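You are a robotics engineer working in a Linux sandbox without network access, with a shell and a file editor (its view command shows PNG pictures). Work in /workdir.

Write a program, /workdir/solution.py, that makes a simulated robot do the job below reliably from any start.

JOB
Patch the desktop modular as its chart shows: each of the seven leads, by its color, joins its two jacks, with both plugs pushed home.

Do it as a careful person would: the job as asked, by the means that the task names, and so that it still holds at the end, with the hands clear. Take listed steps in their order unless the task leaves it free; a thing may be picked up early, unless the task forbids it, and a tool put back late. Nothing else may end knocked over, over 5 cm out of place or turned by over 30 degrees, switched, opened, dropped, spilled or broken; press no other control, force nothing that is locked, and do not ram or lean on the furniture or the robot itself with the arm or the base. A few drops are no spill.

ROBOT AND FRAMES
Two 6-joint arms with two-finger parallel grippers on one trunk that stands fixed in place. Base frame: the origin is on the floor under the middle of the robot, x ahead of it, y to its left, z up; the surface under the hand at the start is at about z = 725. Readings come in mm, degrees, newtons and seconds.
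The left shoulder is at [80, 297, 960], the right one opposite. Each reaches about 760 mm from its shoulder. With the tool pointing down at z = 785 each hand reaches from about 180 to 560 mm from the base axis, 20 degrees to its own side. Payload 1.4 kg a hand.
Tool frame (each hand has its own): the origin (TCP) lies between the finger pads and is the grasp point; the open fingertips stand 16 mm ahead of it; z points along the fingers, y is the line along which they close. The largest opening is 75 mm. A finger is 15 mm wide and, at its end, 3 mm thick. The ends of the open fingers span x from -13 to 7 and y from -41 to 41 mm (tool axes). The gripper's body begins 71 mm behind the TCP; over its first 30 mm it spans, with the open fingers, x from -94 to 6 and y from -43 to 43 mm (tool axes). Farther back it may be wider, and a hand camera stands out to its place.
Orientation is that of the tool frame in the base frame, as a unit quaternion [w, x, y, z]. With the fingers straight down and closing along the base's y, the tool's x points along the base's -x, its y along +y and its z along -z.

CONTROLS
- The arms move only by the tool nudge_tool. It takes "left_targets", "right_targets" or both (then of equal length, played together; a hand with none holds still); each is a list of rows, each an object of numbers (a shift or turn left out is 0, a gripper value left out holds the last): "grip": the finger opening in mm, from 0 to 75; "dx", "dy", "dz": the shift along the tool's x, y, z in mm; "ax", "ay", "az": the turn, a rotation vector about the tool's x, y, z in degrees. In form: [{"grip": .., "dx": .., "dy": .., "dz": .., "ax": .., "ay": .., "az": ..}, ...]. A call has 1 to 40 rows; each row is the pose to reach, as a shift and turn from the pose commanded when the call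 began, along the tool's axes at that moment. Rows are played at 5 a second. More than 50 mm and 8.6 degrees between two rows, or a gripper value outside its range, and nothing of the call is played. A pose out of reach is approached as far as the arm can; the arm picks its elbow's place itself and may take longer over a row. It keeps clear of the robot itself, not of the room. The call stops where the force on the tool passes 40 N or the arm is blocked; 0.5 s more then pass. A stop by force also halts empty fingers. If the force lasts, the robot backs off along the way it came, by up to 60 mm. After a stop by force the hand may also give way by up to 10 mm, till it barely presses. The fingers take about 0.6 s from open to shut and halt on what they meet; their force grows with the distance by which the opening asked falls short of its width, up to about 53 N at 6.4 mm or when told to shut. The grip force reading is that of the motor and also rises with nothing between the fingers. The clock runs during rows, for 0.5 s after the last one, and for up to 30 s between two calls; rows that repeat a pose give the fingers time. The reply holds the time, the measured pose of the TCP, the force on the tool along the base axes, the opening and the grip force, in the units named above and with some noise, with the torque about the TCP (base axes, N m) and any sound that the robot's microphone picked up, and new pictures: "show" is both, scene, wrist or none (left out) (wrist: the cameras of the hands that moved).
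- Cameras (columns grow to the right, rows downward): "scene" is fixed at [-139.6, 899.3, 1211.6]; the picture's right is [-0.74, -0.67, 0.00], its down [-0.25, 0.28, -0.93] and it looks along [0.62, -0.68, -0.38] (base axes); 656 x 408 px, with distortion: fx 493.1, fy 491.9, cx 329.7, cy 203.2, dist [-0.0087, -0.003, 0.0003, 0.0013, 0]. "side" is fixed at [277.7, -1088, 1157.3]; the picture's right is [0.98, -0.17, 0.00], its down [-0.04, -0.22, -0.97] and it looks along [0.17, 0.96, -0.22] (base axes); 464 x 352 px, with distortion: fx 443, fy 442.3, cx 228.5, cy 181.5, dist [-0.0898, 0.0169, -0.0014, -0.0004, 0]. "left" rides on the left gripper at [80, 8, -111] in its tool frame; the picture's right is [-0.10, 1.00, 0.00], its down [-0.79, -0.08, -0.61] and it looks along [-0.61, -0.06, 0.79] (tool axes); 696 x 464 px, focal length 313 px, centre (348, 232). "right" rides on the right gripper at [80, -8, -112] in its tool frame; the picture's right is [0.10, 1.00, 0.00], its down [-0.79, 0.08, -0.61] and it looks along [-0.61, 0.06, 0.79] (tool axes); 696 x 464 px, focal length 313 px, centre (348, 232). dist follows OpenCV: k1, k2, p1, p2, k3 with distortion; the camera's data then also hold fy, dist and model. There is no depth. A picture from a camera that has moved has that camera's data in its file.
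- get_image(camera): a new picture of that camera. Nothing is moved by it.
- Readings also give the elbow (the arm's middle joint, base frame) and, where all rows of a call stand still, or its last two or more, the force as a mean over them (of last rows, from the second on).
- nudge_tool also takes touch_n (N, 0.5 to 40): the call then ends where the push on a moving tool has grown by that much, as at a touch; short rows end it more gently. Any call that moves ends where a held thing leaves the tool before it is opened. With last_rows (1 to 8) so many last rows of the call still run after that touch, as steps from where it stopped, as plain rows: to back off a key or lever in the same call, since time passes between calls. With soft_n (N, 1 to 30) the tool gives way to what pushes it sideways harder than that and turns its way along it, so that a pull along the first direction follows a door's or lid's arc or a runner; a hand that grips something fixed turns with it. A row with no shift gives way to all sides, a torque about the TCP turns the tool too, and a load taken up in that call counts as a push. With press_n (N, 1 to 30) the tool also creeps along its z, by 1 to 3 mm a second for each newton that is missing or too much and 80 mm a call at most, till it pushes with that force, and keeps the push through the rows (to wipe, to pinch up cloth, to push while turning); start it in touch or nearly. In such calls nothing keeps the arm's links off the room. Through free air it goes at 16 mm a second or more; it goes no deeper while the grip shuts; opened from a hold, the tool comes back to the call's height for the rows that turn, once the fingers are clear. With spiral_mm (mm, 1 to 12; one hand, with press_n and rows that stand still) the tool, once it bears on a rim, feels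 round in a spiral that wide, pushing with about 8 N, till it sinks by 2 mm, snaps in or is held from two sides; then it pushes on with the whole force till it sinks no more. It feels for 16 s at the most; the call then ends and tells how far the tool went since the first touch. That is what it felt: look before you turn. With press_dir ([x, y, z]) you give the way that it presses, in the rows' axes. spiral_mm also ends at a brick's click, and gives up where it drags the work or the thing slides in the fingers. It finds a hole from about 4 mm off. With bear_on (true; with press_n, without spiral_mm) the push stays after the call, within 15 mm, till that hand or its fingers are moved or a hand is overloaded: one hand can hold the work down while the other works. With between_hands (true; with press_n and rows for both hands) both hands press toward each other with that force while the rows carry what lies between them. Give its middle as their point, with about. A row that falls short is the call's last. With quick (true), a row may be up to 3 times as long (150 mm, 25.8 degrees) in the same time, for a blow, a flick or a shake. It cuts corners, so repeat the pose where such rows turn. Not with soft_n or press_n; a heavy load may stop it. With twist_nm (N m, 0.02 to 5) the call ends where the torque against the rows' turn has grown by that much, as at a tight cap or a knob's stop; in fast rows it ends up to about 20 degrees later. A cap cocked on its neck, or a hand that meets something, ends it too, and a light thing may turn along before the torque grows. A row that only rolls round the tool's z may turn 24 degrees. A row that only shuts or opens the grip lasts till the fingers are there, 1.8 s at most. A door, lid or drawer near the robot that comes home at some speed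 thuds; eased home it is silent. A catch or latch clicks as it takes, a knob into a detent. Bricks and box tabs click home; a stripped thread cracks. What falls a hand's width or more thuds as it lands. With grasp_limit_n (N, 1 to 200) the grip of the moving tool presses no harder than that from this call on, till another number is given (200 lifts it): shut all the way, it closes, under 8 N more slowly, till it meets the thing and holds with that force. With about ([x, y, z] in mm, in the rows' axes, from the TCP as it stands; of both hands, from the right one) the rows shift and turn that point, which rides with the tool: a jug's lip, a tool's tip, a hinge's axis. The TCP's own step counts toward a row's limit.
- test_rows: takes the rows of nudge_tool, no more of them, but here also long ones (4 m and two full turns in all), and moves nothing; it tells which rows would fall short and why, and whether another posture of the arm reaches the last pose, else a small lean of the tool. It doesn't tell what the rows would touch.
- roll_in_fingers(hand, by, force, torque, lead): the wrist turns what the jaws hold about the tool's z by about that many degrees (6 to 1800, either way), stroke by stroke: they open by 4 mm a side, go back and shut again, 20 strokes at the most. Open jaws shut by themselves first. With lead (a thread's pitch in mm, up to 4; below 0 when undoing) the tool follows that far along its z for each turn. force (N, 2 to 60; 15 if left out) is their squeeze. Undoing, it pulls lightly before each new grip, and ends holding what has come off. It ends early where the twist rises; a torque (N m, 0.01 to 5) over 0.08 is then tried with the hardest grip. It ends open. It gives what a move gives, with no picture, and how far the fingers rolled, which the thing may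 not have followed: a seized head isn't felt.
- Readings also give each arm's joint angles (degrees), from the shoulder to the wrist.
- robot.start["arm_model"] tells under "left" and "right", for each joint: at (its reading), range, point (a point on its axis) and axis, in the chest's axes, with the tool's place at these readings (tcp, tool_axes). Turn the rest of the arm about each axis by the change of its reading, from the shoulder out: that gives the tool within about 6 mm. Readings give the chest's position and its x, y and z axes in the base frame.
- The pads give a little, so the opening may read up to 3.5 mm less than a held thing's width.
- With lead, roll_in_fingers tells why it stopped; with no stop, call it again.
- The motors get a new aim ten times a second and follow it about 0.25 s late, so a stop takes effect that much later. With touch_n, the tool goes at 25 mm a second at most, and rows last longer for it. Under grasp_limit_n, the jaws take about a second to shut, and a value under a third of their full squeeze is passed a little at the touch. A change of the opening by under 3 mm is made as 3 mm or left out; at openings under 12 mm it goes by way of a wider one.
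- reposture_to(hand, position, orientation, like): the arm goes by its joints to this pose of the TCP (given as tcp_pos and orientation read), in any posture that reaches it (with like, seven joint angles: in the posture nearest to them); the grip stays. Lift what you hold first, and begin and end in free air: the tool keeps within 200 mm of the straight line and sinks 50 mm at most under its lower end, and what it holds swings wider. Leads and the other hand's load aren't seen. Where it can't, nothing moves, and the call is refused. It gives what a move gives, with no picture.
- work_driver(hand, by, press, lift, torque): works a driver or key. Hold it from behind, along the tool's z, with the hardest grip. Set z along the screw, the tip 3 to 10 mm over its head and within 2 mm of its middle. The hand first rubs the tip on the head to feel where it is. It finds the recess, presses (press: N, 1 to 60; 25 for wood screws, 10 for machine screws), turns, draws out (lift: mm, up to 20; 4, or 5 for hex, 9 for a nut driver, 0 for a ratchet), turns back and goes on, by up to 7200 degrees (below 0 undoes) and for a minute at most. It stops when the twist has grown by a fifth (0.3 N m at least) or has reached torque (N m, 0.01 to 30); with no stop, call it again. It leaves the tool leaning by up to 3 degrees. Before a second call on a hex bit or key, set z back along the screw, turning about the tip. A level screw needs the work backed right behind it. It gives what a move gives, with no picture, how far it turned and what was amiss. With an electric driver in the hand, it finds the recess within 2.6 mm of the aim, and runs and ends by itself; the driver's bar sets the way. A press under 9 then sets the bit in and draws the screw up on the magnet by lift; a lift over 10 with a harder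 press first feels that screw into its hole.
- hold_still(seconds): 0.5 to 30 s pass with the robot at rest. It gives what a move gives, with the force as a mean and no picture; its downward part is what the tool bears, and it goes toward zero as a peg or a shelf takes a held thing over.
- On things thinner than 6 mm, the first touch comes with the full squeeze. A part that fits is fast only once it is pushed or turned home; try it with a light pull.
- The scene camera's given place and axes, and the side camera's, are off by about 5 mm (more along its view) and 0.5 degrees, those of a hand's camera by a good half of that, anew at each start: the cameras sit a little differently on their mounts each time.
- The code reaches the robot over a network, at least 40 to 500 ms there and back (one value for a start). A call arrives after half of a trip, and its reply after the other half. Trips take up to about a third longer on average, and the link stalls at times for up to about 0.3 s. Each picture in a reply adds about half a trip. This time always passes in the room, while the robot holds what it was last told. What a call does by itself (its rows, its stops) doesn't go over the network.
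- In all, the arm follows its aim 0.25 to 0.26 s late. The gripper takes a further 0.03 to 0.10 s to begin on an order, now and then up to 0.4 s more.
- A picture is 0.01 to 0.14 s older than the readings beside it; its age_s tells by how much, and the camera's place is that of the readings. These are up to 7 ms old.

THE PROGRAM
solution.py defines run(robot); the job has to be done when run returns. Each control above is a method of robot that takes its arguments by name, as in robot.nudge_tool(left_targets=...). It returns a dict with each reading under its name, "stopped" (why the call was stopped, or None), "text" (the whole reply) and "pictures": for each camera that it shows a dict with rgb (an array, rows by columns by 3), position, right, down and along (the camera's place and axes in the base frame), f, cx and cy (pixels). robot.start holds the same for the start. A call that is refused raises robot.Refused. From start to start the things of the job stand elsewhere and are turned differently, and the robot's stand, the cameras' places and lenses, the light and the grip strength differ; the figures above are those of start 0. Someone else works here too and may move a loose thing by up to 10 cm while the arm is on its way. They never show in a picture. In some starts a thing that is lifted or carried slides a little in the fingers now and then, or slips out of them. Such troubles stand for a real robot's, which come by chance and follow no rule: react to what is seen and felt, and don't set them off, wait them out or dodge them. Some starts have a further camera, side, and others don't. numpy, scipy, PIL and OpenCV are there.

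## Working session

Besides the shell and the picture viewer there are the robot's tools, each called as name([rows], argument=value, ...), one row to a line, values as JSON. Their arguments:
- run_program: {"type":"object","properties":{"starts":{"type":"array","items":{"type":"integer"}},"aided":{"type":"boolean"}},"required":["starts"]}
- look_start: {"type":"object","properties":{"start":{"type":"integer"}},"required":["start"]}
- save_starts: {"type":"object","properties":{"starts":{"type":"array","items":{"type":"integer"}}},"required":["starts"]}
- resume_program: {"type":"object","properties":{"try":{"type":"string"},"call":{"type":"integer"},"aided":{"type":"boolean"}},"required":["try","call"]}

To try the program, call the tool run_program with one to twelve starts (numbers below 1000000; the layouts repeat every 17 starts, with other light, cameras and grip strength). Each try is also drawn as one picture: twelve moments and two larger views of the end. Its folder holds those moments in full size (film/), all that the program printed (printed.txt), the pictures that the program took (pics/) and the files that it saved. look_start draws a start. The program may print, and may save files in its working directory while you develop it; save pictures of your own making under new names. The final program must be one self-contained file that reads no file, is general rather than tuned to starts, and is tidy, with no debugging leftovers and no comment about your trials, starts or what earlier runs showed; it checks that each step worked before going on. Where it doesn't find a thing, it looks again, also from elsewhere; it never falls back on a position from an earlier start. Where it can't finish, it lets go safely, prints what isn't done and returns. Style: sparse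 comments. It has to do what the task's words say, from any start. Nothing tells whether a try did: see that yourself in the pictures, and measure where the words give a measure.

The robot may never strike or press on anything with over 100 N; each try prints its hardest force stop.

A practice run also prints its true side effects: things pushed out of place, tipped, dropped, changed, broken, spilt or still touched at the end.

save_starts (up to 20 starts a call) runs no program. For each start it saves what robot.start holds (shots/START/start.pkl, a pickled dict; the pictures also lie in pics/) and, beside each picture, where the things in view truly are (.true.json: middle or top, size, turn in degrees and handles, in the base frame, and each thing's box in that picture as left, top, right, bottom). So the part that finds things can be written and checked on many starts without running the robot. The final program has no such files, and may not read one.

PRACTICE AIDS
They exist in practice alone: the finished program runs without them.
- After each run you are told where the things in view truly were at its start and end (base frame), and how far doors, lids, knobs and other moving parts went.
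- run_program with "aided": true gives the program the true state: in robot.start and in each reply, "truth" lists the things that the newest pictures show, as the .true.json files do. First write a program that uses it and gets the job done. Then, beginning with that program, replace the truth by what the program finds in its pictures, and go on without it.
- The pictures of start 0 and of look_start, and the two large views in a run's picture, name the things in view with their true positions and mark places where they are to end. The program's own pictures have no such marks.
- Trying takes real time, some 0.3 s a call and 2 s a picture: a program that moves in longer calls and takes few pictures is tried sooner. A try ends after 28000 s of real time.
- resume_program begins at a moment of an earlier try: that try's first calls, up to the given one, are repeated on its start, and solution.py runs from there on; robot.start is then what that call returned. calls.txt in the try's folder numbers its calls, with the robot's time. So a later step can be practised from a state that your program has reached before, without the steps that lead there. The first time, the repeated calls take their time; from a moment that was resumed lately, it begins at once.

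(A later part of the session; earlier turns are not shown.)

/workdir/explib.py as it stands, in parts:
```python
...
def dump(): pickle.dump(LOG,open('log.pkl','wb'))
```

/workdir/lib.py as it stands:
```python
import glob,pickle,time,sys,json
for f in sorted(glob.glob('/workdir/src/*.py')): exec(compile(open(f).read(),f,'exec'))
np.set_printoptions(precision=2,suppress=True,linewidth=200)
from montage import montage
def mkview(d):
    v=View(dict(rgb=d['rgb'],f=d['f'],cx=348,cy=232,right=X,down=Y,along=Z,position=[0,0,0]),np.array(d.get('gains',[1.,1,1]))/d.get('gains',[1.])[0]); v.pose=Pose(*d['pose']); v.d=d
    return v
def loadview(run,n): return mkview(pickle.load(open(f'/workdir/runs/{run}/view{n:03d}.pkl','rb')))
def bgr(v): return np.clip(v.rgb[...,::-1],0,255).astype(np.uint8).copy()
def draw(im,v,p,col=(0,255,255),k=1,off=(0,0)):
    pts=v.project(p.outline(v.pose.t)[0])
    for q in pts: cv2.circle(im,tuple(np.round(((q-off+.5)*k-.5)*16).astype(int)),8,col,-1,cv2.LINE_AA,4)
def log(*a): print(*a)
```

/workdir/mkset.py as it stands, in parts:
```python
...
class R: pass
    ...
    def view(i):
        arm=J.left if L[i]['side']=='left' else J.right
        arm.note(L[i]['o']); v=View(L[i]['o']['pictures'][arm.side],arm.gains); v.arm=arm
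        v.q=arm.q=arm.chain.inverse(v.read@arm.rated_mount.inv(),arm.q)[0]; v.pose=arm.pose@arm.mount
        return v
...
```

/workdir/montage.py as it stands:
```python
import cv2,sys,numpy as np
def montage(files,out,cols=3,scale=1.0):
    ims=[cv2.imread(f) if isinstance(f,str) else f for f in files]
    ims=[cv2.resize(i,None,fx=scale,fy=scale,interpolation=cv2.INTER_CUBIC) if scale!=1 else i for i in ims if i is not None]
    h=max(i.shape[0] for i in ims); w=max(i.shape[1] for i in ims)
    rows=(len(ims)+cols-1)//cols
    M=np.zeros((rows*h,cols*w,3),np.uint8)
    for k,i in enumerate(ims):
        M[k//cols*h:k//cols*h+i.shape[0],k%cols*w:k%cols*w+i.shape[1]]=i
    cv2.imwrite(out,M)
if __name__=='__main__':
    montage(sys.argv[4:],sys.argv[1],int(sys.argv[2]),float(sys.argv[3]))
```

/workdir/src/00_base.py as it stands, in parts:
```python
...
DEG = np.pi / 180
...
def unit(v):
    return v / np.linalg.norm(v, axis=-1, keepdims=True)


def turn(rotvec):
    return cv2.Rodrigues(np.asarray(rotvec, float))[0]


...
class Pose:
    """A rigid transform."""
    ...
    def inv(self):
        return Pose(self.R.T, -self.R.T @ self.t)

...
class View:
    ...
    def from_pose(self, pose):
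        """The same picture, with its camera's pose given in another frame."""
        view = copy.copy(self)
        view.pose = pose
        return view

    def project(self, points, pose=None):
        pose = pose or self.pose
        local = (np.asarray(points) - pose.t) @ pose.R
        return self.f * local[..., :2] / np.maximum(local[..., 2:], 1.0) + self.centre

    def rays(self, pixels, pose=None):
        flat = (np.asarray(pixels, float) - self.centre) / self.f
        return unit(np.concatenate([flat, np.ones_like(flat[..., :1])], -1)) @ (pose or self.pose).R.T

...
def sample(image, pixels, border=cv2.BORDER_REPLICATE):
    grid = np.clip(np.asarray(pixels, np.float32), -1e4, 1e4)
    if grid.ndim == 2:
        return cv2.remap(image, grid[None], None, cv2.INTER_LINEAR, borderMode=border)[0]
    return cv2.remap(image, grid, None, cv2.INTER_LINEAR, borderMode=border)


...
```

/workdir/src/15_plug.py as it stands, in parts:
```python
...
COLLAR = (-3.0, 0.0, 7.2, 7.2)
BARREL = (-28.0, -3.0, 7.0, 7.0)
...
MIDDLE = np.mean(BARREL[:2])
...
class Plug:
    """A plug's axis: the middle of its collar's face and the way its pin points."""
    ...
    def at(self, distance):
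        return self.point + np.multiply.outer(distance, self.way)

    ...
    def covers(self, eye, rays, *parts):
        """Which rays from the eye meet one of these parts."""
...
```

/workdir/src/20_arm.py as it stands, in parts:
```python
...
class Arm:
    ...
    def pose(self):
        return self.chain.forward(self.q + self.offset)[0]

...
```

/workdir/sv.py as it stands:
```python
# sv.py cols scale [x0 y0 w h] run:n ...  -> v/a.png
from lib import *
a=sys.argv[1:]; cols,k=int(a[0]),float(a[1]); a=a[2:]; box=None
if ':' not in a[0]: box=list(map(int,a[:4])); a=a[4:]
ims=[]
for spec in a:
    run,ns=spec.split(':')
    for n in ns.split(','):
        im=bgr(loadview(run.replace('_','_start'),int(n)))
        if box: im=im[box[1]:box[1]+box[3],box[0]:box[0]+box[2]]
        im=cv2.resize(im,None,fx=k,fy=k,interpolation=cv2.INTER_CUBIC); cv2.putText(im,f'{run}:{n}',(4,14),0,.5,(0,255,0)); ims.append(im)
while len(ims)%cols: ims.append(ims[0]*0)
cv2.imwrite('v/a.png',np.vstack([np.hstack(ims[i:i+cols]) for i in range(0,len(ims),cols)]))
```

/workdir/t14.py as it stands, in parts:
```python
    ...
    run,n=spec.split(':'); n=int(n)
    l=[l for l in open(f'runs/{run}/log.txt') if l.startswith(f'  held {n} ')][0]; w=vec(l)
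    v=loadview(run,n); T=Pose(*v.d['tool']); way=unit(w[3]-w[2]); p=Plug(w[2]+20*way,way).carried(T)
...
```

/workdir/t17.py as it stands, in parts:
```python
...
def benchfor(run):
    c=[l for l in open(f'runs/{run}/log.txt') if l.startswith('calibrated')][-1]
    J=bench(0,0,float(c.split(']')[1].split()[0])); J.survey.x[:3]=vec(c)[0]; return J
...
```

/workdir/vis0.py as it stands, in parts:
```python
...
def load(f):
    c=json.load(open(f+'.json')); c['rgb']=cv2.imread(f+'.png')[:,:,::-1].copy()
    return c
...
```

View /workdir/v/a.png

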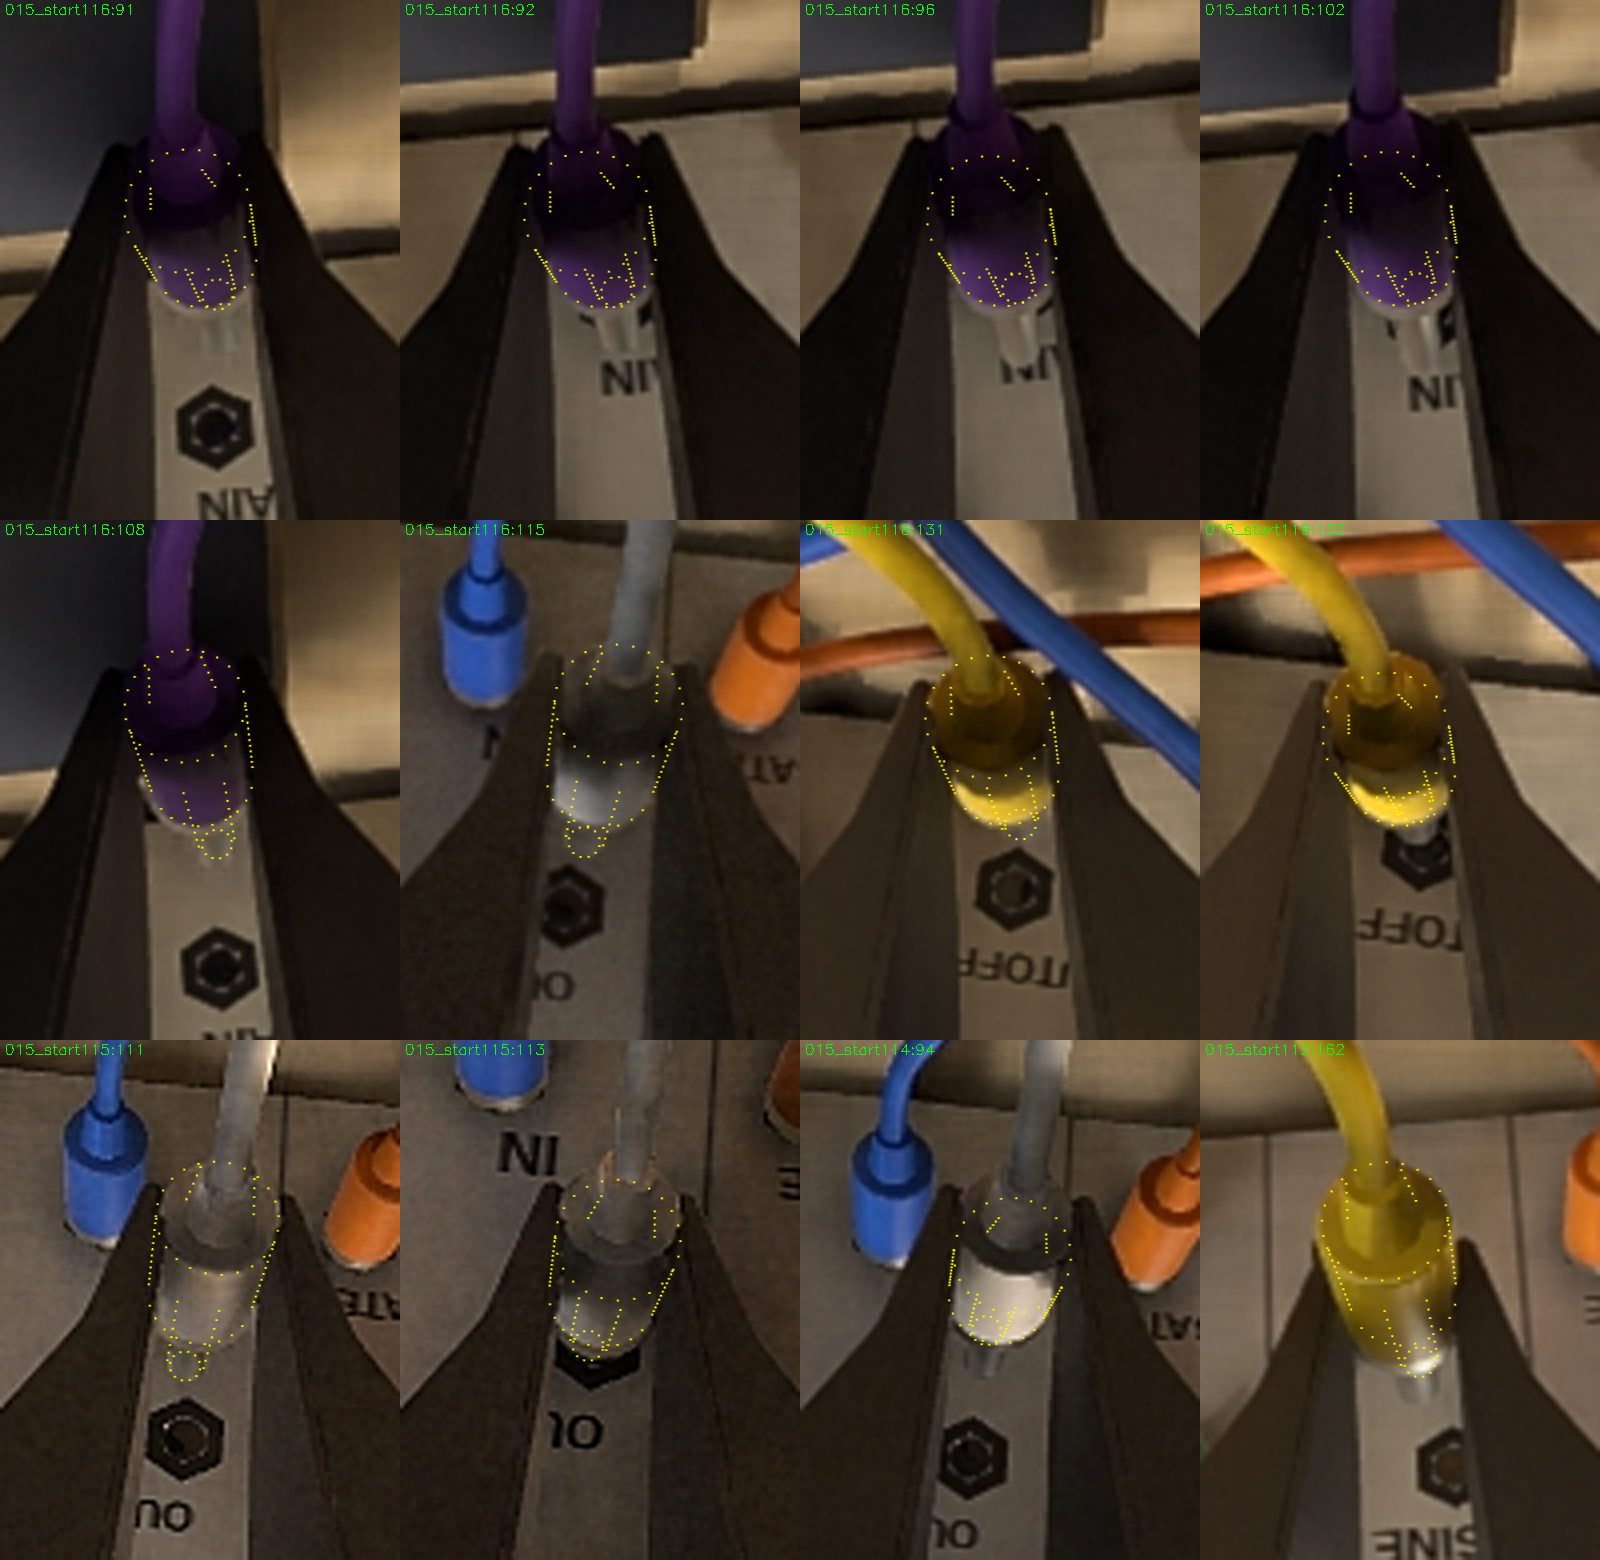

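```bash
cd /workdir && cat > heldset.py <<'E'
# all held views with the pick prediction
from lib import *
import re
def vec(l): return [np.array(x.split(),float) for x in re.findall(r'\[([-0-9. e+]+)\]',l)]
def carries(pattern):
    out=[]
    for f in sorted(glob.glob(f'/workdir/runs/{pattern}/log.txt')):
        run=f.split('/')[-2]; cur=None; colour=None
        for l in open(f):
            w=l.split()
            if l.startswith('PATCH'): colour=w[2]; jack=w[3]
            if l.startswith('  closed'): cur=None
            if l.startswith('  held'):
                v=vec(l)
                if cur is None:
                    way=unit(v[1]-v[0]); cur=dict(run=run,colour=colour,jack=jack,pred=Plug(v[0]+20*way,way),views=[],old=[],kind=[]); out.append(cur)
                way=unit(v[3]-v[2]); cur['views'].append(int(w[1])); cur['old'].append(Plug(v[2]+20*way,way)); cur['kind'].append('-')
            if cur and cur['kind'] and w and w[0] in('NEAR','CAUGHT','RIM'): cur['kind'][-1]=w[0][0]
    return out
def toolview(run,n):
    v=loadview(run,n); return v.from_pose(Pose(*v.d['tool']).inv()@v.pose)
if __name__=='__main__':
    c=carries('01[345]_*'); print(len(c),sum(len(x['views']) for x in c))
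E
python3 heldset.py; ls runs | tr '\n' ' '; python3 sv.py 4 5 310 120 80 100 015_116:91,92,108,115 015_115:111,113 015_108:19,20
```

```text
215 1156
002_start0 003_start0 003_start1 003_start11 003_start16 003_start2 003_start3 003_start4 003_start5 003_start7 003_start8 004_start0 004_start7 005_start0 005_start16 005_start3 006_start0 006_start4 007_start0 007_start4 008_start0 008_start1 008_start11 008_start16 008_start2 008_start3 008_start4 008_start7 009_start0 009_start16 009_start2 009_start3 010_start0 010_start4 011_start0 011_start1 011_start16 011_start2 011_start3 011_start4 012_start0 012_start1 012_start3 012_start4 013_start101 013_start102 013_start103 013_start104 013_start105 013_start106 014_start101 014_start102 014_start103 014_start104 014_start105 014_start106 015_start101 015_start108 015_start111 015_start112 015_start114 015_start115 015_start116 015_start117 
```

View /workdir/v/a.png

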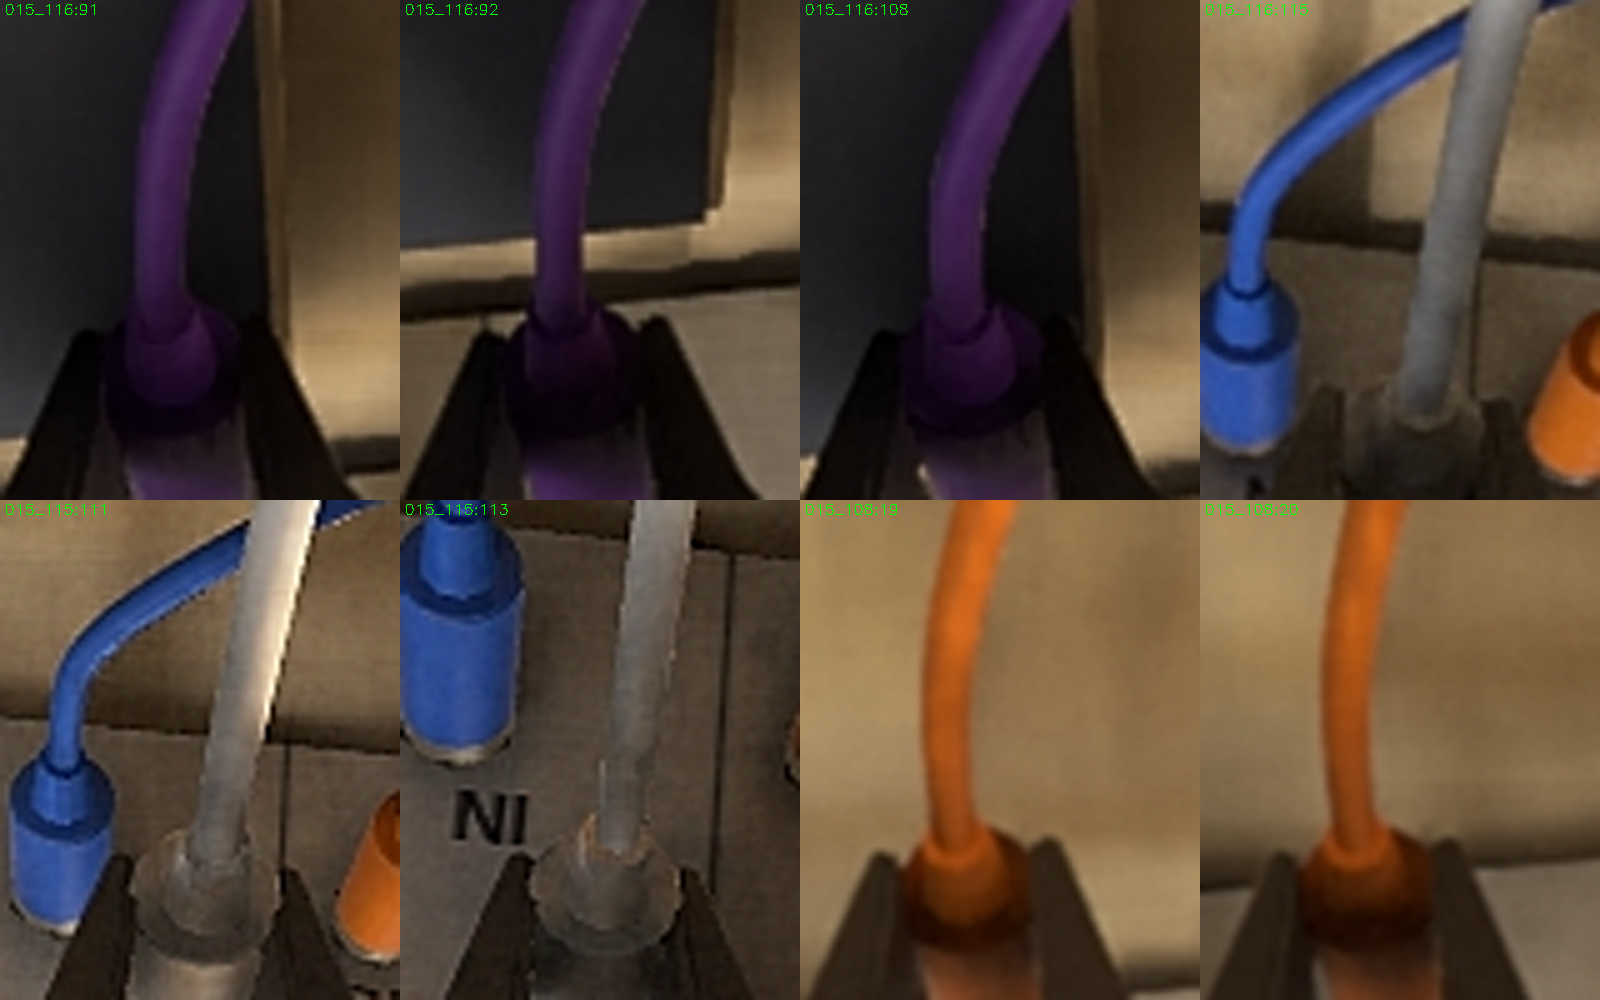

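```bash
cd /workdir && cat > t20.py <<'E'
from heldset import *
# ring: place, radius, half arc toward the eye, points
RINGS=[(-40,3.0,80,7),(-28,4.1,80,9),(-28,7.0,150,30),(-3,7.0,55,11),(0,7.2,55,7),(29.0,2.7,90,9)]
def ridges(view):
    level=np.log(view.smooth+15)
    slopes=np.stack([cv2.Sobel(level,cv2.CV_32F,dx,1-dx,scale=1/8) for dx in (1,0)],-1)
    size=np.sqrt((slopes**2).sum((2,3)))
    return slopes/(cv2.dilate(size,np.ones((5,5),np.uint8))+0.04)[...,None,None]
def maps(view,held,slides=np.arange(-9,9.1,3),lifts=np.arange(-5,5.1,.25),pitches=np.arange(-14,14.1,1.),rings=RINGS):
    sl=ridges(view); eye=view.pose.t
    S=np.zeros((len(rings),len(pitches),len(slides),len(lifts))); P=np.zeros(S.shape[1:]+(2,3))
    up=np.cross(held.way,Y)
    for i,pitch in enumerate(pitches):
        way=turn(Y*pitch*DEG)@held.way
        mids=held.at(MIDDLE+slides)[:,None]+np.outer(lifts,up)
        plug=Plug(held.at(MIDDLE)-MIDDLE*way,way)
        P[i,:,:,0]=mids; P[i,:,:,1]=way
        front=unit(np.cross(way,Y)); front*=np.sign(front@(eye-plug.point)); 
        toward=unit(eye-plug.at((eye-plug.point)@way)); side=np.cross(way,toward)
        for k,(s,r,arc,n) in enumerate(rings):
            a=np.linspace(-arc,arc,n)*DEG
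            out=np.outer(np.cos(a),toward)+np.outer(np.sin(a),side)
            pts=plug.at(s)+r*out
            t=view.project(pts+.1*np.cross(way,out))-view.project(pts); nr=unit(t)[:,::-1]*[1,-1]
            px=view.project(pts+(mids-held.at(MIDDLE))[:,:,None]).reshape(-1,n,2)
            e=sum(sample(np.ascontiguousarray(sl[...,d]),px)*nr[:,d,None] for d in (0,1))
            e=(e**2).sum(-1)
            if s>1: e=np.where(plug.covers(eye,view.rays(view.project(pts+out*.5)),COLLAR,BARREL),.1,e)
            S[k,i]=e.sum(-1).reshape(len(slides),len(lifts))
    return S,P,np.meshgrid(pitches,slides,lifts,indexing='ij')
def best(S,P,G):
    pitch,slide,lift=G
    cost=(pitch/4)**2+(slide/3)**2+(lift/1.5)**2
    T=S.sum(0)-2*np.log1p(cost/2)
    w=np.exp(1.5*(T-T.max())); w/=w.sum()
    m=np.tensordot(w,P,3); way=unit(m[1])
    return Plug(m[0]-MIDDLE*way,way),T.max(),[(w*g).sum() for g in G]
if __name__=='__main__':
    C=carries('01[345]_*'); res=[]
    for c in C:
        for n,kind,old in list(zip(c['views'],c['kind'],c['old']))[:6]:
            v=toolview(c['run'],n); S,P,G=maps(v,c['pred'])
            p,sc,g=best(S,P,G); up=np.cross(c['pred'].way,Y)
            res.append(dict(run=c['run'],n=n,first=c['views'][0],colour=c['colour'],kind=kind,plug=(p.point,p.way),score=sc,g=g,tip=(p.at(29.7)-c['pred'].at(29.7))@up,oldtip=(old.at(29.7)-c['pred'].at(29.7))@up))
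    pickle.dump(res,open('held.pkl','wb'))
E
time python3 t20.py
cat > t21.py <<'E'
from lib import *
import itertools
R=pickle.load(open('held.pkl','rb'))
d=[]
for key,g in itertools.groupby(R,lambda r:(r['run'],r['first'])):
    g=list(g)
    if len(g)>1 and g[1]['kind'] in 'N-':
        d.append((g[0]['tip'],g[1]['tip'],g[0]['oldtip'],g[1]['oldtip'],*g[0]['g'],g[0]['score']))
        if abs(g[0]['tip']-g[1]['tip'])>1.2 or abs(g[0]['tip'])>4 or g[0]['score']<14: print(key,g[0]['colour'],' | '.join(f"{r['kind']} {r['tip']:.1f} ({r['g'][0]:.0f},{r['g'][1]:.0f},{r['g'][2]:.1f}) {r['score']:.0f}" for r in g[:4]))
d=np.array(d); print(len(d),'mean',d.mean(0),'sd',d.std(0)); print('diff',np.percentile(abs(d[:,0]-d[:,1]),[50,90,98]),'old',np.percentile(abs(d[:,2]-d[:,3]),[50,90,98]),'new-old',np.percentile(d[:,0]-d[:,2],[10,50,90]))
print(np.percentile(d[:,-1],[0,2,10,50,90]))
E
python3 t21.py
```

```text
('013_start102', 58) white - -0.4 (-1,-0,-1.2) 28 | - 1.1 (-2,-0,-0.9) 21
('013_start102', 98) red - 0.4 (-2,-1,-0.8) 20 | - -0.8 (-0,0,-1.1) 18
('013_start104', 95) yellow - -2.5 (2,-3,-1.0) 17 | - -6.1 (7,-3,-0.6) 15
('013_start104', 120) blue - 1.3 (-4,0,-1.7) 29 | - 0.0 (-3,1,-2.3) 24 | - 0.6 (-4,2,-2.6) 26 | - 0.2 (-4,3,-2.7) 26
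('013_start104', 160) blue - -0.0 (0,1,0.4) 8 | - 0.6 (-1,-1,-0.3) 4
('013_start105', 37) purple - 2.6 (-6,4,-1.9) 15 | - 0.7 (-4,6,-2.6) 22
('013_start105', 89) yellow - -1.2 (0,-0,-1.1) 23 | - 1.1 (-2,-1,-0.2) 22
('013_start106', 31) green - -0.1 (-2,-0,-1.5) 20 | - 2.0 (-5,2,-1.6) 23
('013_start106', 51) green - 4.3 (-8,2,-2.2) 22 | - 4.4 (-7,1,-1.5) 19
('013_start106', 64) purple - 1.7 (-3,0,-0.4) 16 | - -0.0 (-2,3,-1.5) 19 | - -0.2 (-2,4,-1.7) 19
('013_start106', 130) yellow - -0.7 (-2,4,-2.1) 20 | - 1.6 (-3,1,-0.5) 20
('015_start101', 36) red - 0.2 (-0,-0,0.1) 20 | N 1.6 (-1,-2,0.9) 22 | C 2.0 (-2,-0,0.6) 22
('015_start101', 44) red - -4.2 (3,-1,-1.5) 16 | N -1.0 (-1,-0,-2.1) 17 | C 3.5 (-5,-0,-0.6) 18
('015_start108', 19) orange - -2.7 (-1,5,-3.2) 17 | N -1.5 (-1,4,-2.4) 17 | C 3.1 (-7,5,-2.2) 20
('015_start108', 26) orange - -1.8 (-2,3,-3.3) 21 | N 2.7 (-7,5,-2.6) 21 | C 4.4 (-9,6,-2.5) 22
('015_start108', 33) red - -1.2 (-1,3,-2.3) 22 | N 2.3 (-5,3,-1.6) 23 | R 0.7 (-3,3,-1.9) 23 | N -0.7 (-2,3,-2.3) 23
('015_start108', 102) blue - -3.3 (1,3,-2.1) 18 | N -0.2 (-3,3,-2.4) 17 | R 0.7 (-3,2,-1.4) 18 | N -1.5 (-2,5,-3.3) 20
('015_start108', 143) yellow - -4.2 (3,2,-1.7) 18 | N -0.4 (-2,3,-2.1) 20 | C 2.2 (-4,2,-0.9) 20
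('015_start108', 151) yellow - -1.6 (-3,3,-4.2) 21 | N 0.0 (-5,2,-3.6) 19 | R 0.5 (-5,2,-3.5) 22 | N -1.1 (-4,2,-3.9) 21
('015_start111', 38) red - -2.3 (-0,3,-2.6) 22 | N -0.4 (-2,3,-2.2) 23 | C 3.3 (-6,3,-1.3) 24
('015_start111', 45) red - -2.3 (-1,4,-2.8) 19 | N -0.2 (-3,3,-2.3) 19 | C 3.8 (-6,3,-0.7) 21
('015_start111', 76) blue - -0.8 (-3,3,-2.8) 23 | N 0.4 (-4,3,-2.6) 23 | C 0.0 (-3,2,-2.4) 23
('015_start112', 30) orange - -2.9 (0,4,-2.7) 22 | N -0.6 (-2,4,-2.1) 23 | R 0.0 (-2,3,-1.7) 20 | N -1.4 (-1,4,-2.5) 23
('015_start112', 56) green - 0.1 (-3,2,-2.0) 17 | N 1.8 (-5,3,-2.2) 21 | C 3.0 (-6,1,-1.7) 18
('015_start112', 63) green - -0.5 (-4,5,-3.4) 16 | N 2.9 (-7,5,-2.7) 19 | C 1.0 (-5,4,-2.6) 17 | C 5.0 (-9,5,-2.1) 19
('015_start112', 80) blue - -2.2 (1,3,-1.8) 22 | N -1.0 (-1,3,-1.9) 23 | C 2.1 (-4,3,-1.0) 23
('015_start112', 94) purple - -1.7 (-0,3,-1.8) 20 | N -0.1 (-2,5,-2.1) 20 | C 2.6 (-4,3,-0.9) 19
('015_start112', 137) white - 1.7 (-5,2,-2.4) 18 | N -0.9 (1,1,-0.2) 16 | R -1.5 (1,1,-1.0) 17 | N 0.4 (-3,3,-1.9) 17
('015_start112', 224) white - -1.6 (-1,-2,-2.5) 17 | N 1.0 (-4,-1,-1.8) 16 | R 0.5 (-2,-2,-1.1) 16 | N 1.0 (-4,-1,-1.8) 17
('015_start114', 27) orange - -1.7 (-1,1,-2.1) 19 | N -0.4 (-2,2,-2.1) 19 | C 3.8 (-7,3,-1.6) 23
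('015_start114', 42) red - -0.9 (-2,2,-2.4) 21 | N 0.5 (-3,2,-2.0) 20 | C 4.3 (-7,2,-1.1) 23
('015_start114', 139) yellow - -0.9 (0,0,-0.8) 20 | N 0.5 (-1,-0,-0.4) 22 | C 0.9 (-1,0,-0.2) 23
('015_start115', 28) orange - -0.6 (-1,2,-1.5) 21 | N 1.0 (-2,1,-0.8) 17 | C 6.3 (-9,2,-0.4) 21
('015_start115', 137) white - -1.3 (2,-2,0.0) 20 | N 0.1 (0,-1,0.1) 23 | C 3.6 (-3,-2,1.1) 20
('015_start116', 57) green - 0.0 (-1,2,-1.0) 16 | N 1.2 (-4,5,-1.8) 20 | C 3.7 (-6,3,-0.8) 18 | C 4.3 (-6,3,-0.7) 19
('015_start116', 91) purple - -0.0 (-3,1,-2.5) 19 | N -2.9 (2,0,-0.9) 15 | R 2.5 (-5,1,-1.5) 19 | N -0.3 (-1,0,-1.0) 15
('015_start116', 115) white - -2.1 (2,-0,-0.8) 16 | N -0.8 (-0,-0,-1.1) 17 | C -0.2 (1,0,0.3) 19
('015_start116', 150) yellow - 1.4 (-3,1,-1.2) 14 | N -1.8 (-2,-3,-3.7) 14 | C -0.9 (-4,-2,-4.4) 16
('015_start117', 20) orange - -0.5 (-1,-0,-1.1) 24 | N 3.1 (-4,-0,-0.3) 23 | C 4.1 (-5,-0,-0.0) 24
('015_start117', 34) red - -0.4 (-0,0,-0.5) 21 | N 1.1 (-2,0,-0.1) 21 | C 2.2 (-3,0,0.2) 21
('015_start117', 95) purple - 4.7 (-7,0,-0.9) 18 | N 5.7 (-9,1,-1.0) 20 | C 3.4 (-5,0,-0.5) 18
('015_start117', 102) white - 1.5 (-3,0,-0.6) 20 | N -0.1 (-1,-0,-0.9) 23 | C 4.3 (-6,0,-0.3) 21
('015_start117', 109) white - -1.0 (-0,0,-1.3) 25 | N 0.8 (-2,-0,-0.9) 26 | C 4.3 (-5,-1,-0.0) 22
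('015_start117', 125) yellow - -0.7 (-2,1,-2.0) 20 | N 2.7 (-5,1,-1.2) 22 | C 3.2 (-5,0,-1.0) 25
209 mean [-0.21  0.22 -0.55 -0.29 -1.25  0.51 -1.19 21.29] sd [1.25 1.23 1.62 1.7  1.55 1.78 0.98 2.93]
diff [0.6  1.74 3.45] old [0.37 1.11 2.42] new-old [-0.79  0.04  1.3 ]
[ 8.16 15.44 17.86 21.18 25.38]
real	4m54.185s
user	4m43.675s
sys	0m3.340s
```

```bash
cd /workdir && cat > t22.py <<'E'
from heldset import *
R={(r['run'],r['n']):r for r in pickle.load(open('held.pkl','rb'))}
ims=[]
for spec in sys.argv[2:]:
  run,ns=spec.split(':'); run=run.replace('_','_start')
  for n in map(int,ns.split(',')):
    r=R[run,n]; v=toolview(run,n); p=Plug(*r['plug'])
    c=np.round(v.project(np.array([-14,0,19.]))).astype(int); off=c-[35,55]; k=5
    im=cv2.resize((np.clip(v.rgb[off[1]:off[1]+100,off[0]:off[0]+70,::-1]/255,0,1)**.65*255).astype(np.uint8),None,fx=k,fy=k,interpolation=cv2.INTER_CUBIC)
    draw(im,v,p,(0,255,255),k,off); cv2.putText(im,f'{spec.split(":")[0]}:{n} {r["kind"]} {r["tip"]:.1f}',(4,14),0,.5,(0,255,0)); ims.append(im)
cols=int(sys.argv[1])
while len(ims)%cols: ims.append(ims[0]*0)
cv2.imwrite('v/a.png',np.vstack([np.hstack(ims[i:i+cols]) for i in range(0,len(ims),cols)]))
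E
python3 t22.py 3 015_108:26,27,28 015_117:125,126,127 015_116:91,92,93; grep -n "held 2[678] " -A1 runs/015_start108/log.txt | cut -c1-200;  grep  "held 26 " -A22 runs/015_start108/log.txt | cut -c1-120
```

```text
124:  held 26 12.5 pred [ 0.45  0.   11.24] [-39.72   0.    41.  ] seen [ 1.27  0.2  12.43] [-38.87   0.29  42.23] f0.7 r0.6 t0.6
125-   creep -22 [-24.93   0.63  -2.2 ] [-3.8 -1.3  0.7]
--
131:  held 27 12.5 pred [ 1.27  0.   12.43] [-38.87   0.    42.23] seen [ 0.94  0.2  12.98] [-39.4    0.31  42.53] f0.8 r0.6 t0.7
132-  NEAR [-8.17  0.01  0.43] [-7.96 -0.1   1.05]
--
157:  held 28 12.5 pred [ 0.94  0.   12.98] [-39.4    0.    42.53] seen [ 0.78  0.06 13.28] [-39.77   0.06  42.53] f0.4 r0.6 t0.6
158-  CAUGHT [13.01  0.31  0.65] [12.87  0.37  0.69] [ 0.51 -0.33]
  held 26 12.5 pred [ 0.45  0.   11.24] [-39.72   0.    41.  ] seen [ 1.27  0.2  12.43] [-38.87   0.29  42.23] f0.7 r0.6
   creep -22 [-24.93   0.63  -2.2 ] [-3.8 -1.3  0.7]
   creep -18 [-16.47   0.14   1.91] [-3.8 -1.   1.7]
   creep -14 [-15.12  -0.49  -1.52] [-5.5 -0.4  2.3]
   creep -10.5 [-10.64   0.81   0.31] [-4.5 -0.8  0.7]
   creep -7.5 [-8.17  0.01  0.43] [-4.2 -0.7  1.6]
  local True [-0.89  0.09 -1.8 ]
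  held 27 12.5 pred [ 1.27  0.   12.43] [-38.87   0.    42.23] seen [ 0.94  0.2  12.98] [-39.4    0.31  42.53] f0.8 r0.6
  NEAR [-8.17  0.01  0.43] [-7.96 -0.1   1.05]
   creep -5 [-5.78  0.15 -1.21] [-3.8 -1.1  1.4]
   creep -2.5 [-4.37 -0.01 -1.79] [-4.5 -1.4  1.5]
   creep 0 [-0.47 -1.02 -1.16] [-4.3 -0.8  1.3]
   press 3 0.0 [ 0.8  -1.63 -1.15] [-5.  -0.6  0.2]
   press 3 0.5 [ 1.41 -1.57 -0.35] [-1.7  0.1 -4.9]
   press 3 0.5 [ 1.38 -1.82  0.02] [-2.1  0.3 -6.3]
   press 3 1.5 [ 1.8  -1.39  0.62] [-1.7 -0.2 -5.8]
   press 3 1.5 [ 1.79 -1.49  0.72] [-2.8 -1.  -5.1]
   press 3 2.5 [ 1.99 -1.34  0.98] [-2.1  0.4 -7.2]
   press 3 3.5 [ 2.16 -1.36  1.29] [-2.5  0.  -6.7]
   press 3 0.0 [ 2.44 -1.38  0.23] [-5.9 -1.1 -0.6]
   press 5 0.0 [ 4.75 -1.41  0.48] [-6.7 -0.6  0.5]
   press 6 0.0 [ 5.96 -1.4   0.79] [-7.9 -0.2 -1. ]
  ENTER True [ 5.96 -1.4   0.79]
```

View /workdir/v/a.png

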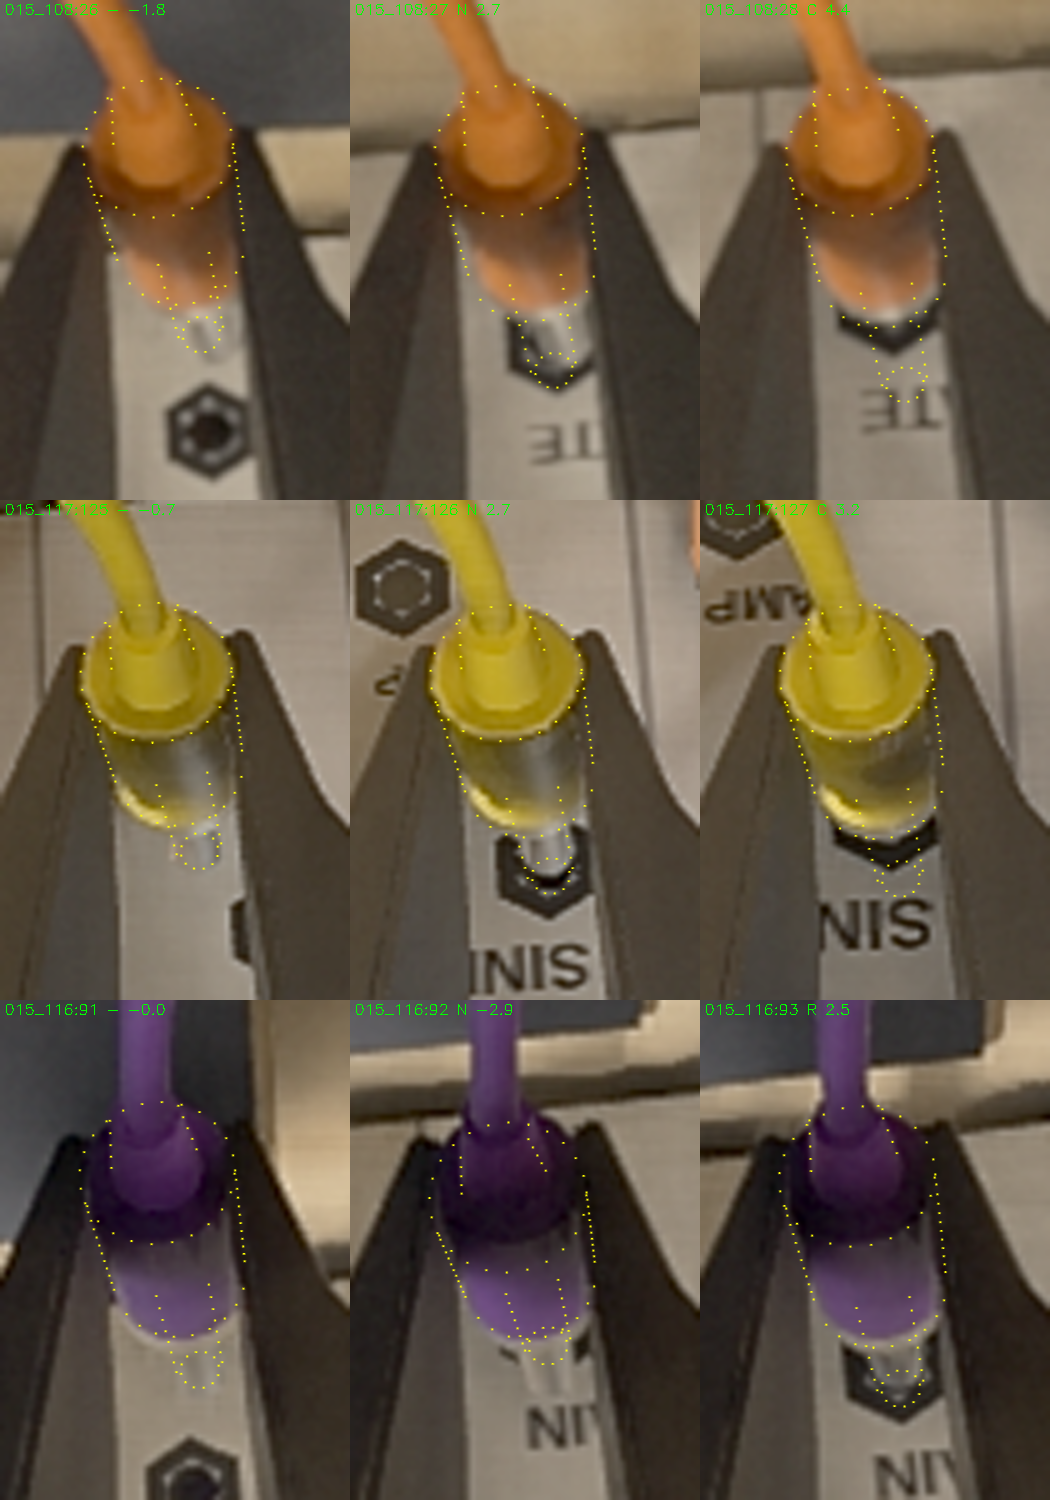

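```bash
cd /workdir && python3 sm.py 014 | cut -c1-170; cat src/12_colour.py; cat > t23.py <<'E'
import re,glob,sys,numpy as np
np.set_printoptions(precision=1,suppress=True,linewidth=200)
def vec(l): return [np.array(x.split(),float) for x in re.findall(r'\[([-0-9. e+]+)\]',l)]
for f in sorted(glob.glob(f'runs/{sys.argv[1]}*/log.txt')):
    L=open(f).read().split('\n'); print(f)
    for i,l in enumerate(L):
        if l.startswith('PATCH'): head=' '.join(l.split()[2:5])
        if l.startswith('  NEAR'): near=vec(l); cr=[]
        if l.startswith('   creep') and l.split()[1] in('-5','-2.5','0'): cr.append(vec(l)[0])
        if l.startswith('  RIM'): print('  ',head,'near',near[1],'touch',cr[-1],'rim',*vec(l))
E
python3 t23.py 015_start108
```

```text
== 014_start101
 h8 w12.2 in x in x x in in x in x in in in in x in in in x in x in in STOP(force) in x in in in in x in x x x x x x x x x x x x
0 plain
== 014_start102
 h8 w12.4 in in in x in x in in x in x x in in in x in x in x in in in x x in x x x x in x x x in x x x in x x x x in x in x x in
0 plain
== 014_start103
 h8 w12.5 in in x in in in in in in x in in in in in in in in in in in in in in x in in
0 plain
== 014_start104
 h8 w12.5 x in x in in in in in in in in in in in in in x x x in in in in in in in in in in
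0 plain
== 014_start105
 h8 w12.4 in in STOP(blocked) x x in STOP(blocked) x in in in in STOP(blocked) x x x x x x x x x x x x x x x x x x x x x x x x x x x x x x x x x x x x x x x x x x x x x x
0 plain
== 014_start106
 h8 w12.4 in x x in x in x in in in in x x in in in in x x in in x in in in x in in in in in in x in x x in
0 plain
PANEL_TINT = np.array([1.13, 1.0, 0.81])
# Hue (degrees) and its tolerance, least saturation.
COLOURS = {"red": (1, 11, 0.55), "orange": (25, 10, 0.66), "yellow": (48, 10, 0.66), "green": (128, 32, 0.33),
           "blue": (220, 20, 0.42), "purple": (285, 35, 0.33), "white": None}


def ramp(value, zero, one):
    return np.clip((value - zero) / (one - zero), 0, 1)


def hsv(rgb):
    return np.moveaxis(cv2.cvtColor(np.float32(rgb).reshape(1, -1, 3), cv2.COLOR_RGB2HSV).reshape(rgb.shape), -1, 0)


def likeness(rgb, colour, light):
    """How well each pixel passes for a lead of that colour, 0 to 1. White must be as bright as light."""
    hue, saturation, value = hsv(rgb)
    if COLOURS[colour] is None:
        return ramp(saturation, 0.30, 0.20) * ramp(value, 0.75 * light, light)
    middle, tolerance, least = COLOURS[colour]
    # Where red is overexposed, the warm colours look yellower and paler.
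    glare = ramp(rgb[..., 0], 235, 248)
    drift = glare * (7 if colour in ("orange", "yellow") else 0)
    off = np.abs((hue - middle - drift + 180) % 360 - 180) - drift
    return ramp(off, tolerance + 3, tolerance - 3) * ramp(saturation + 0.08 * glare, least - 0.07, least + 0.07) * ramp(value, 25, 50)


def hue_doubts(hue):
    """How far the hue is from that of each colour, in tolerances."""
    return {name: np.abs(wrap((hue - shade[0]) * DEG)) / ((shade[1] + 16) * DEG) for name, shade in COLOURS.items() if shade}


def white_balance(view, camera):
    """Gains that give the panel, seen from that camera pose, its usual tint. Red is left as it is."""
    points = np.array([[0, y, z] for y in np.arange(-200, 201, 8) for z in (-40, -8, 0, 8)])
    pixels = view.project(points, camera)
    colours = sample(view.rgb, pixels[view.sees(pixels)])
    tint = np.median(colours[colours.sum(1) >= np.median(colours.sum(1))], axis=0)
    return PANEL_TINT / PANEL_TINT[0] * tint[0] / tint
runs/015_start108/log.txt
   red 0 left near [-5.9  0.   0.4] touch [-0.4  0.3 -0.3] rim [-0.  -0.3  1.8] [0.2 0.1 2. ]
   red 0 left near [-6.5  1.7  0.5] touch [-1.5 -0.2 -1.1] rim [ 0.5 -0.3  2.2] [ 0.6 -0.6  2.3]
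   red 11 left near [-8.  -1.4 -1.3] touch [-2.5 -0.1 -1.1] rim [-1.5 -0.5 -0.1] [-1.5  0.1  0.2]
   red 11 left near [-6.9  0.3  0.7] touch [-2.7  0.4 -1. ] rim [-2.6 -0.   0.9] [-2.8  0.4  1. ]
   red 11 left near [-8.4  1.  -0.6] touch [-1.9  0.5 -1.7] rim [ 1.7 -0.   0.1] [1.8 0.2 0.2]
   red 11 left near [-9.1  0.8 -1.6] touch [-3.5  0.8 -1.5] rim [-3.9  2.3  3.7] [-4.   2.5  4. ]
   green 12 left near [-7.  -0.6  1.6] touch [-0.4 -0.8  0. ] rim [-0.5 -0.5  2.4] [-0.2 -0.   2.5]
   green 12 left near [-7.1  1.  -0.2] touch [ 0.4 -0.1 -0.1] rim [0.9 0.2 2.5] [0.8 0.1 2.5]
   green 2 left near [-9.8 -1.3 -0.6] touch [-1.1  1.   0. ] rim [0.3 0.1 2.1] [ 0.3 -0.2  2.1]
   green 2 left near [-7.4 -0.5 -1.1] touch [-1.1 -0.7 -0.9] rim [-0.   1.1  2.6] [ 0.1 -0.5  2.5]
   green 2 left near [-7.8 -0.7  0.5] touch [0.4 1.4 0.4] rim [2.2 1.2 1.1] [ 2.2 -0.1  1.4]
   blue 3 left near [-5.9 -0.6  1.7] touch [-2.4 -0.4 -1.3] rim [-0.5  0.3  2.2] [-0.3  0.8  2.4]
   blue 3 left near [-6.8  2.7  0.5] touch [-0.  -1.4 -0.3] rim [0.8 0.7 1.8] [1.2 0.4 2. ]
   blue 3 left near [-9.  -0.7 -1.3] touch [-1.  -0.4 -1. ] rim [ 0.6 -0.7  2.3] [ 0.6 -0.2  2.5]
   blue 3 left near [-10.2   1.   -1.7] touch [-0.9 -1.3 -1.2] rim [0.1 1.  1.9] [0.6 0.9 2.4]
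   blue 3 left near [-7.1 -0.5  0.2] touch [-1.7  0.9 -1. ] rim [ 0.1 -1.   2.5] [ 0.3 -0.4  2.8]
   blue 3 left near [-7.7 -0.5 -0.7] touch [-0.4 -0.1  0.2] rim [-0.4 -0.6  6.2] [-0.4 -0.5  6.3]
   blue 15 left near [-7.1 -0.1  2. ] touch [-0.3 -0.3 -0.6] rim [0.8 0.6 2.5] [0.7 0.6 2.4]
   purple 5 left near [-9.   1.4 -0.6] touch [-0.5  0.5 -2. ] rim [2.  0.7 0.9] [2.  0.4 1. ]
   purple 16 left near [-7.3 -1.2  1.2] touch [-0.6  0.3 -0.6] rim [0.4 0.9 1.1] [0.2 0.4 1.2]
   yellow 1 left near [-5.3 -0.7  1.7] touch [-0.6  0.3 -0.1] rim [0.8 0.6 1.3] [ 1.  -0.   1.8]
```

```bash
cd /workdir && cat > t24.py <<'E'
# overlay of the logged held fit and of the jack: t24.py cols run:n,n
from heldset import *
ims=[]
for spec in sys.argv[2:]:
  run,ns=spec.split(':'); run=run.replace('_','_start')
  for n in map(int,ns.split(',')):
    l=[l for l in open(f'runs/{run}/log.txt') if l.startswith(f'  held {n} ')][0]; w=vec(l); way=unit(w[3]-w[2]); p=Plug(w[2]+20*way,way)
    v=toolview(run,n)
    c=np.round(v.project(np.array([-14,0,19.]))).astype(int); off=c-[30,45]; k=6
    im=cv2.resize((np.clip(v.rgb[off[1]:off[1]+80,off[0]:off[0]+60,::-1]/255,0,1)**.65*255).astype(np.uint8),None,fx=k,fy=k,interpolation=cv2.INTER_CUBIC)
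    draw(im,v,p,(0,255,255),k,off); cv2.putText(im,f'{spec.split(":")[0]}:{n}',(4,14),0,.5,(0,255,0)); ims.append(im)
cols=int(sys.argv[1])
while len(ims)%cols: ims.append(ims[0]*0)
cv2.imwrite('v/a.png',np.vstack([np.hstack(ims[i:i+cols]) for i in range(0,len(ims),cols)]))
E
python3 t24.py 4 015_108:83,84,85,87,33,34,35,37,59,60,61,63;  grep  "held 84 " -A19 runs/015_start108/log.txt | cut -c1-150
```

```text
  held 84 12.2 pred [-1.18  0.   12.14] [-42.32   0.    40.55] seen [-1.5   0.06 12.57] [-42.7    0.06  40.91] f0.4 r0.8 t0.6
  NEAR [-5.98 -0.72  1.75] [-5.89 -0.6   1.71]
   creep -5 [-7.4   1.27 -2.28] [-4.4  0.6  1. ]
   creep -2.5 [-2.27  1.3  -0.05] [-3.7 -0.7  1.1]
   creep 0 [-2.39 -0.36 -1.28] [-4.   0.1  1.2]
   press 3 0.0 [-0.51  0.24  0.19] [-5.4  0.1  0.4]
   press 3 0.5 [0.2  0.14 1.36] [-3.  -0.4 -5.2]
   press 3 0.5 [0.2  0.14 1.56] [-1.3 -0.2 -4.1]
   press 3 1.5 [ 0.36 -0.13  1.99] [-2.6 -0.9 -5.9]
   press 3 2.5 [0.48 0.12 2.59] [-1.7 -1.3 -6.1]
   press 3 0.0 [-0.21  0.83  1.25] [-5.8 -0.5  0.2]
   press 5 0.0 [0.31 1.   1.46] [-8.3 -0.5  0.2]
   press 6 0.0 [0.52 1.19 1.76] [-9.3  0.2 -0.8]
  ENTER False [0.52 1.19 1.76]
  local True [ 0.01  1.17 -0.73]
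  held 85 12.2 pred [-1.5   0.   12.57] [-42.7    0.    40.91] seen [-1.6  -0.15 13.03] [-42.74  -0.1   41.46] f0.3 r0.9 t0.8
  RIM [-0.45  0.33  2.22] [-0.26  0.77  2.36]
   creep -22 [-22.92   0.14   0.  ] [-4.5  1.2  1.3]
   creep -18 [-17.35  -0.81   0.61] [-3.9  0.6  0.7]
   creep -14 [-15.83  -0.72  -1.27] [-4.7 -0.9 -0.2]
```

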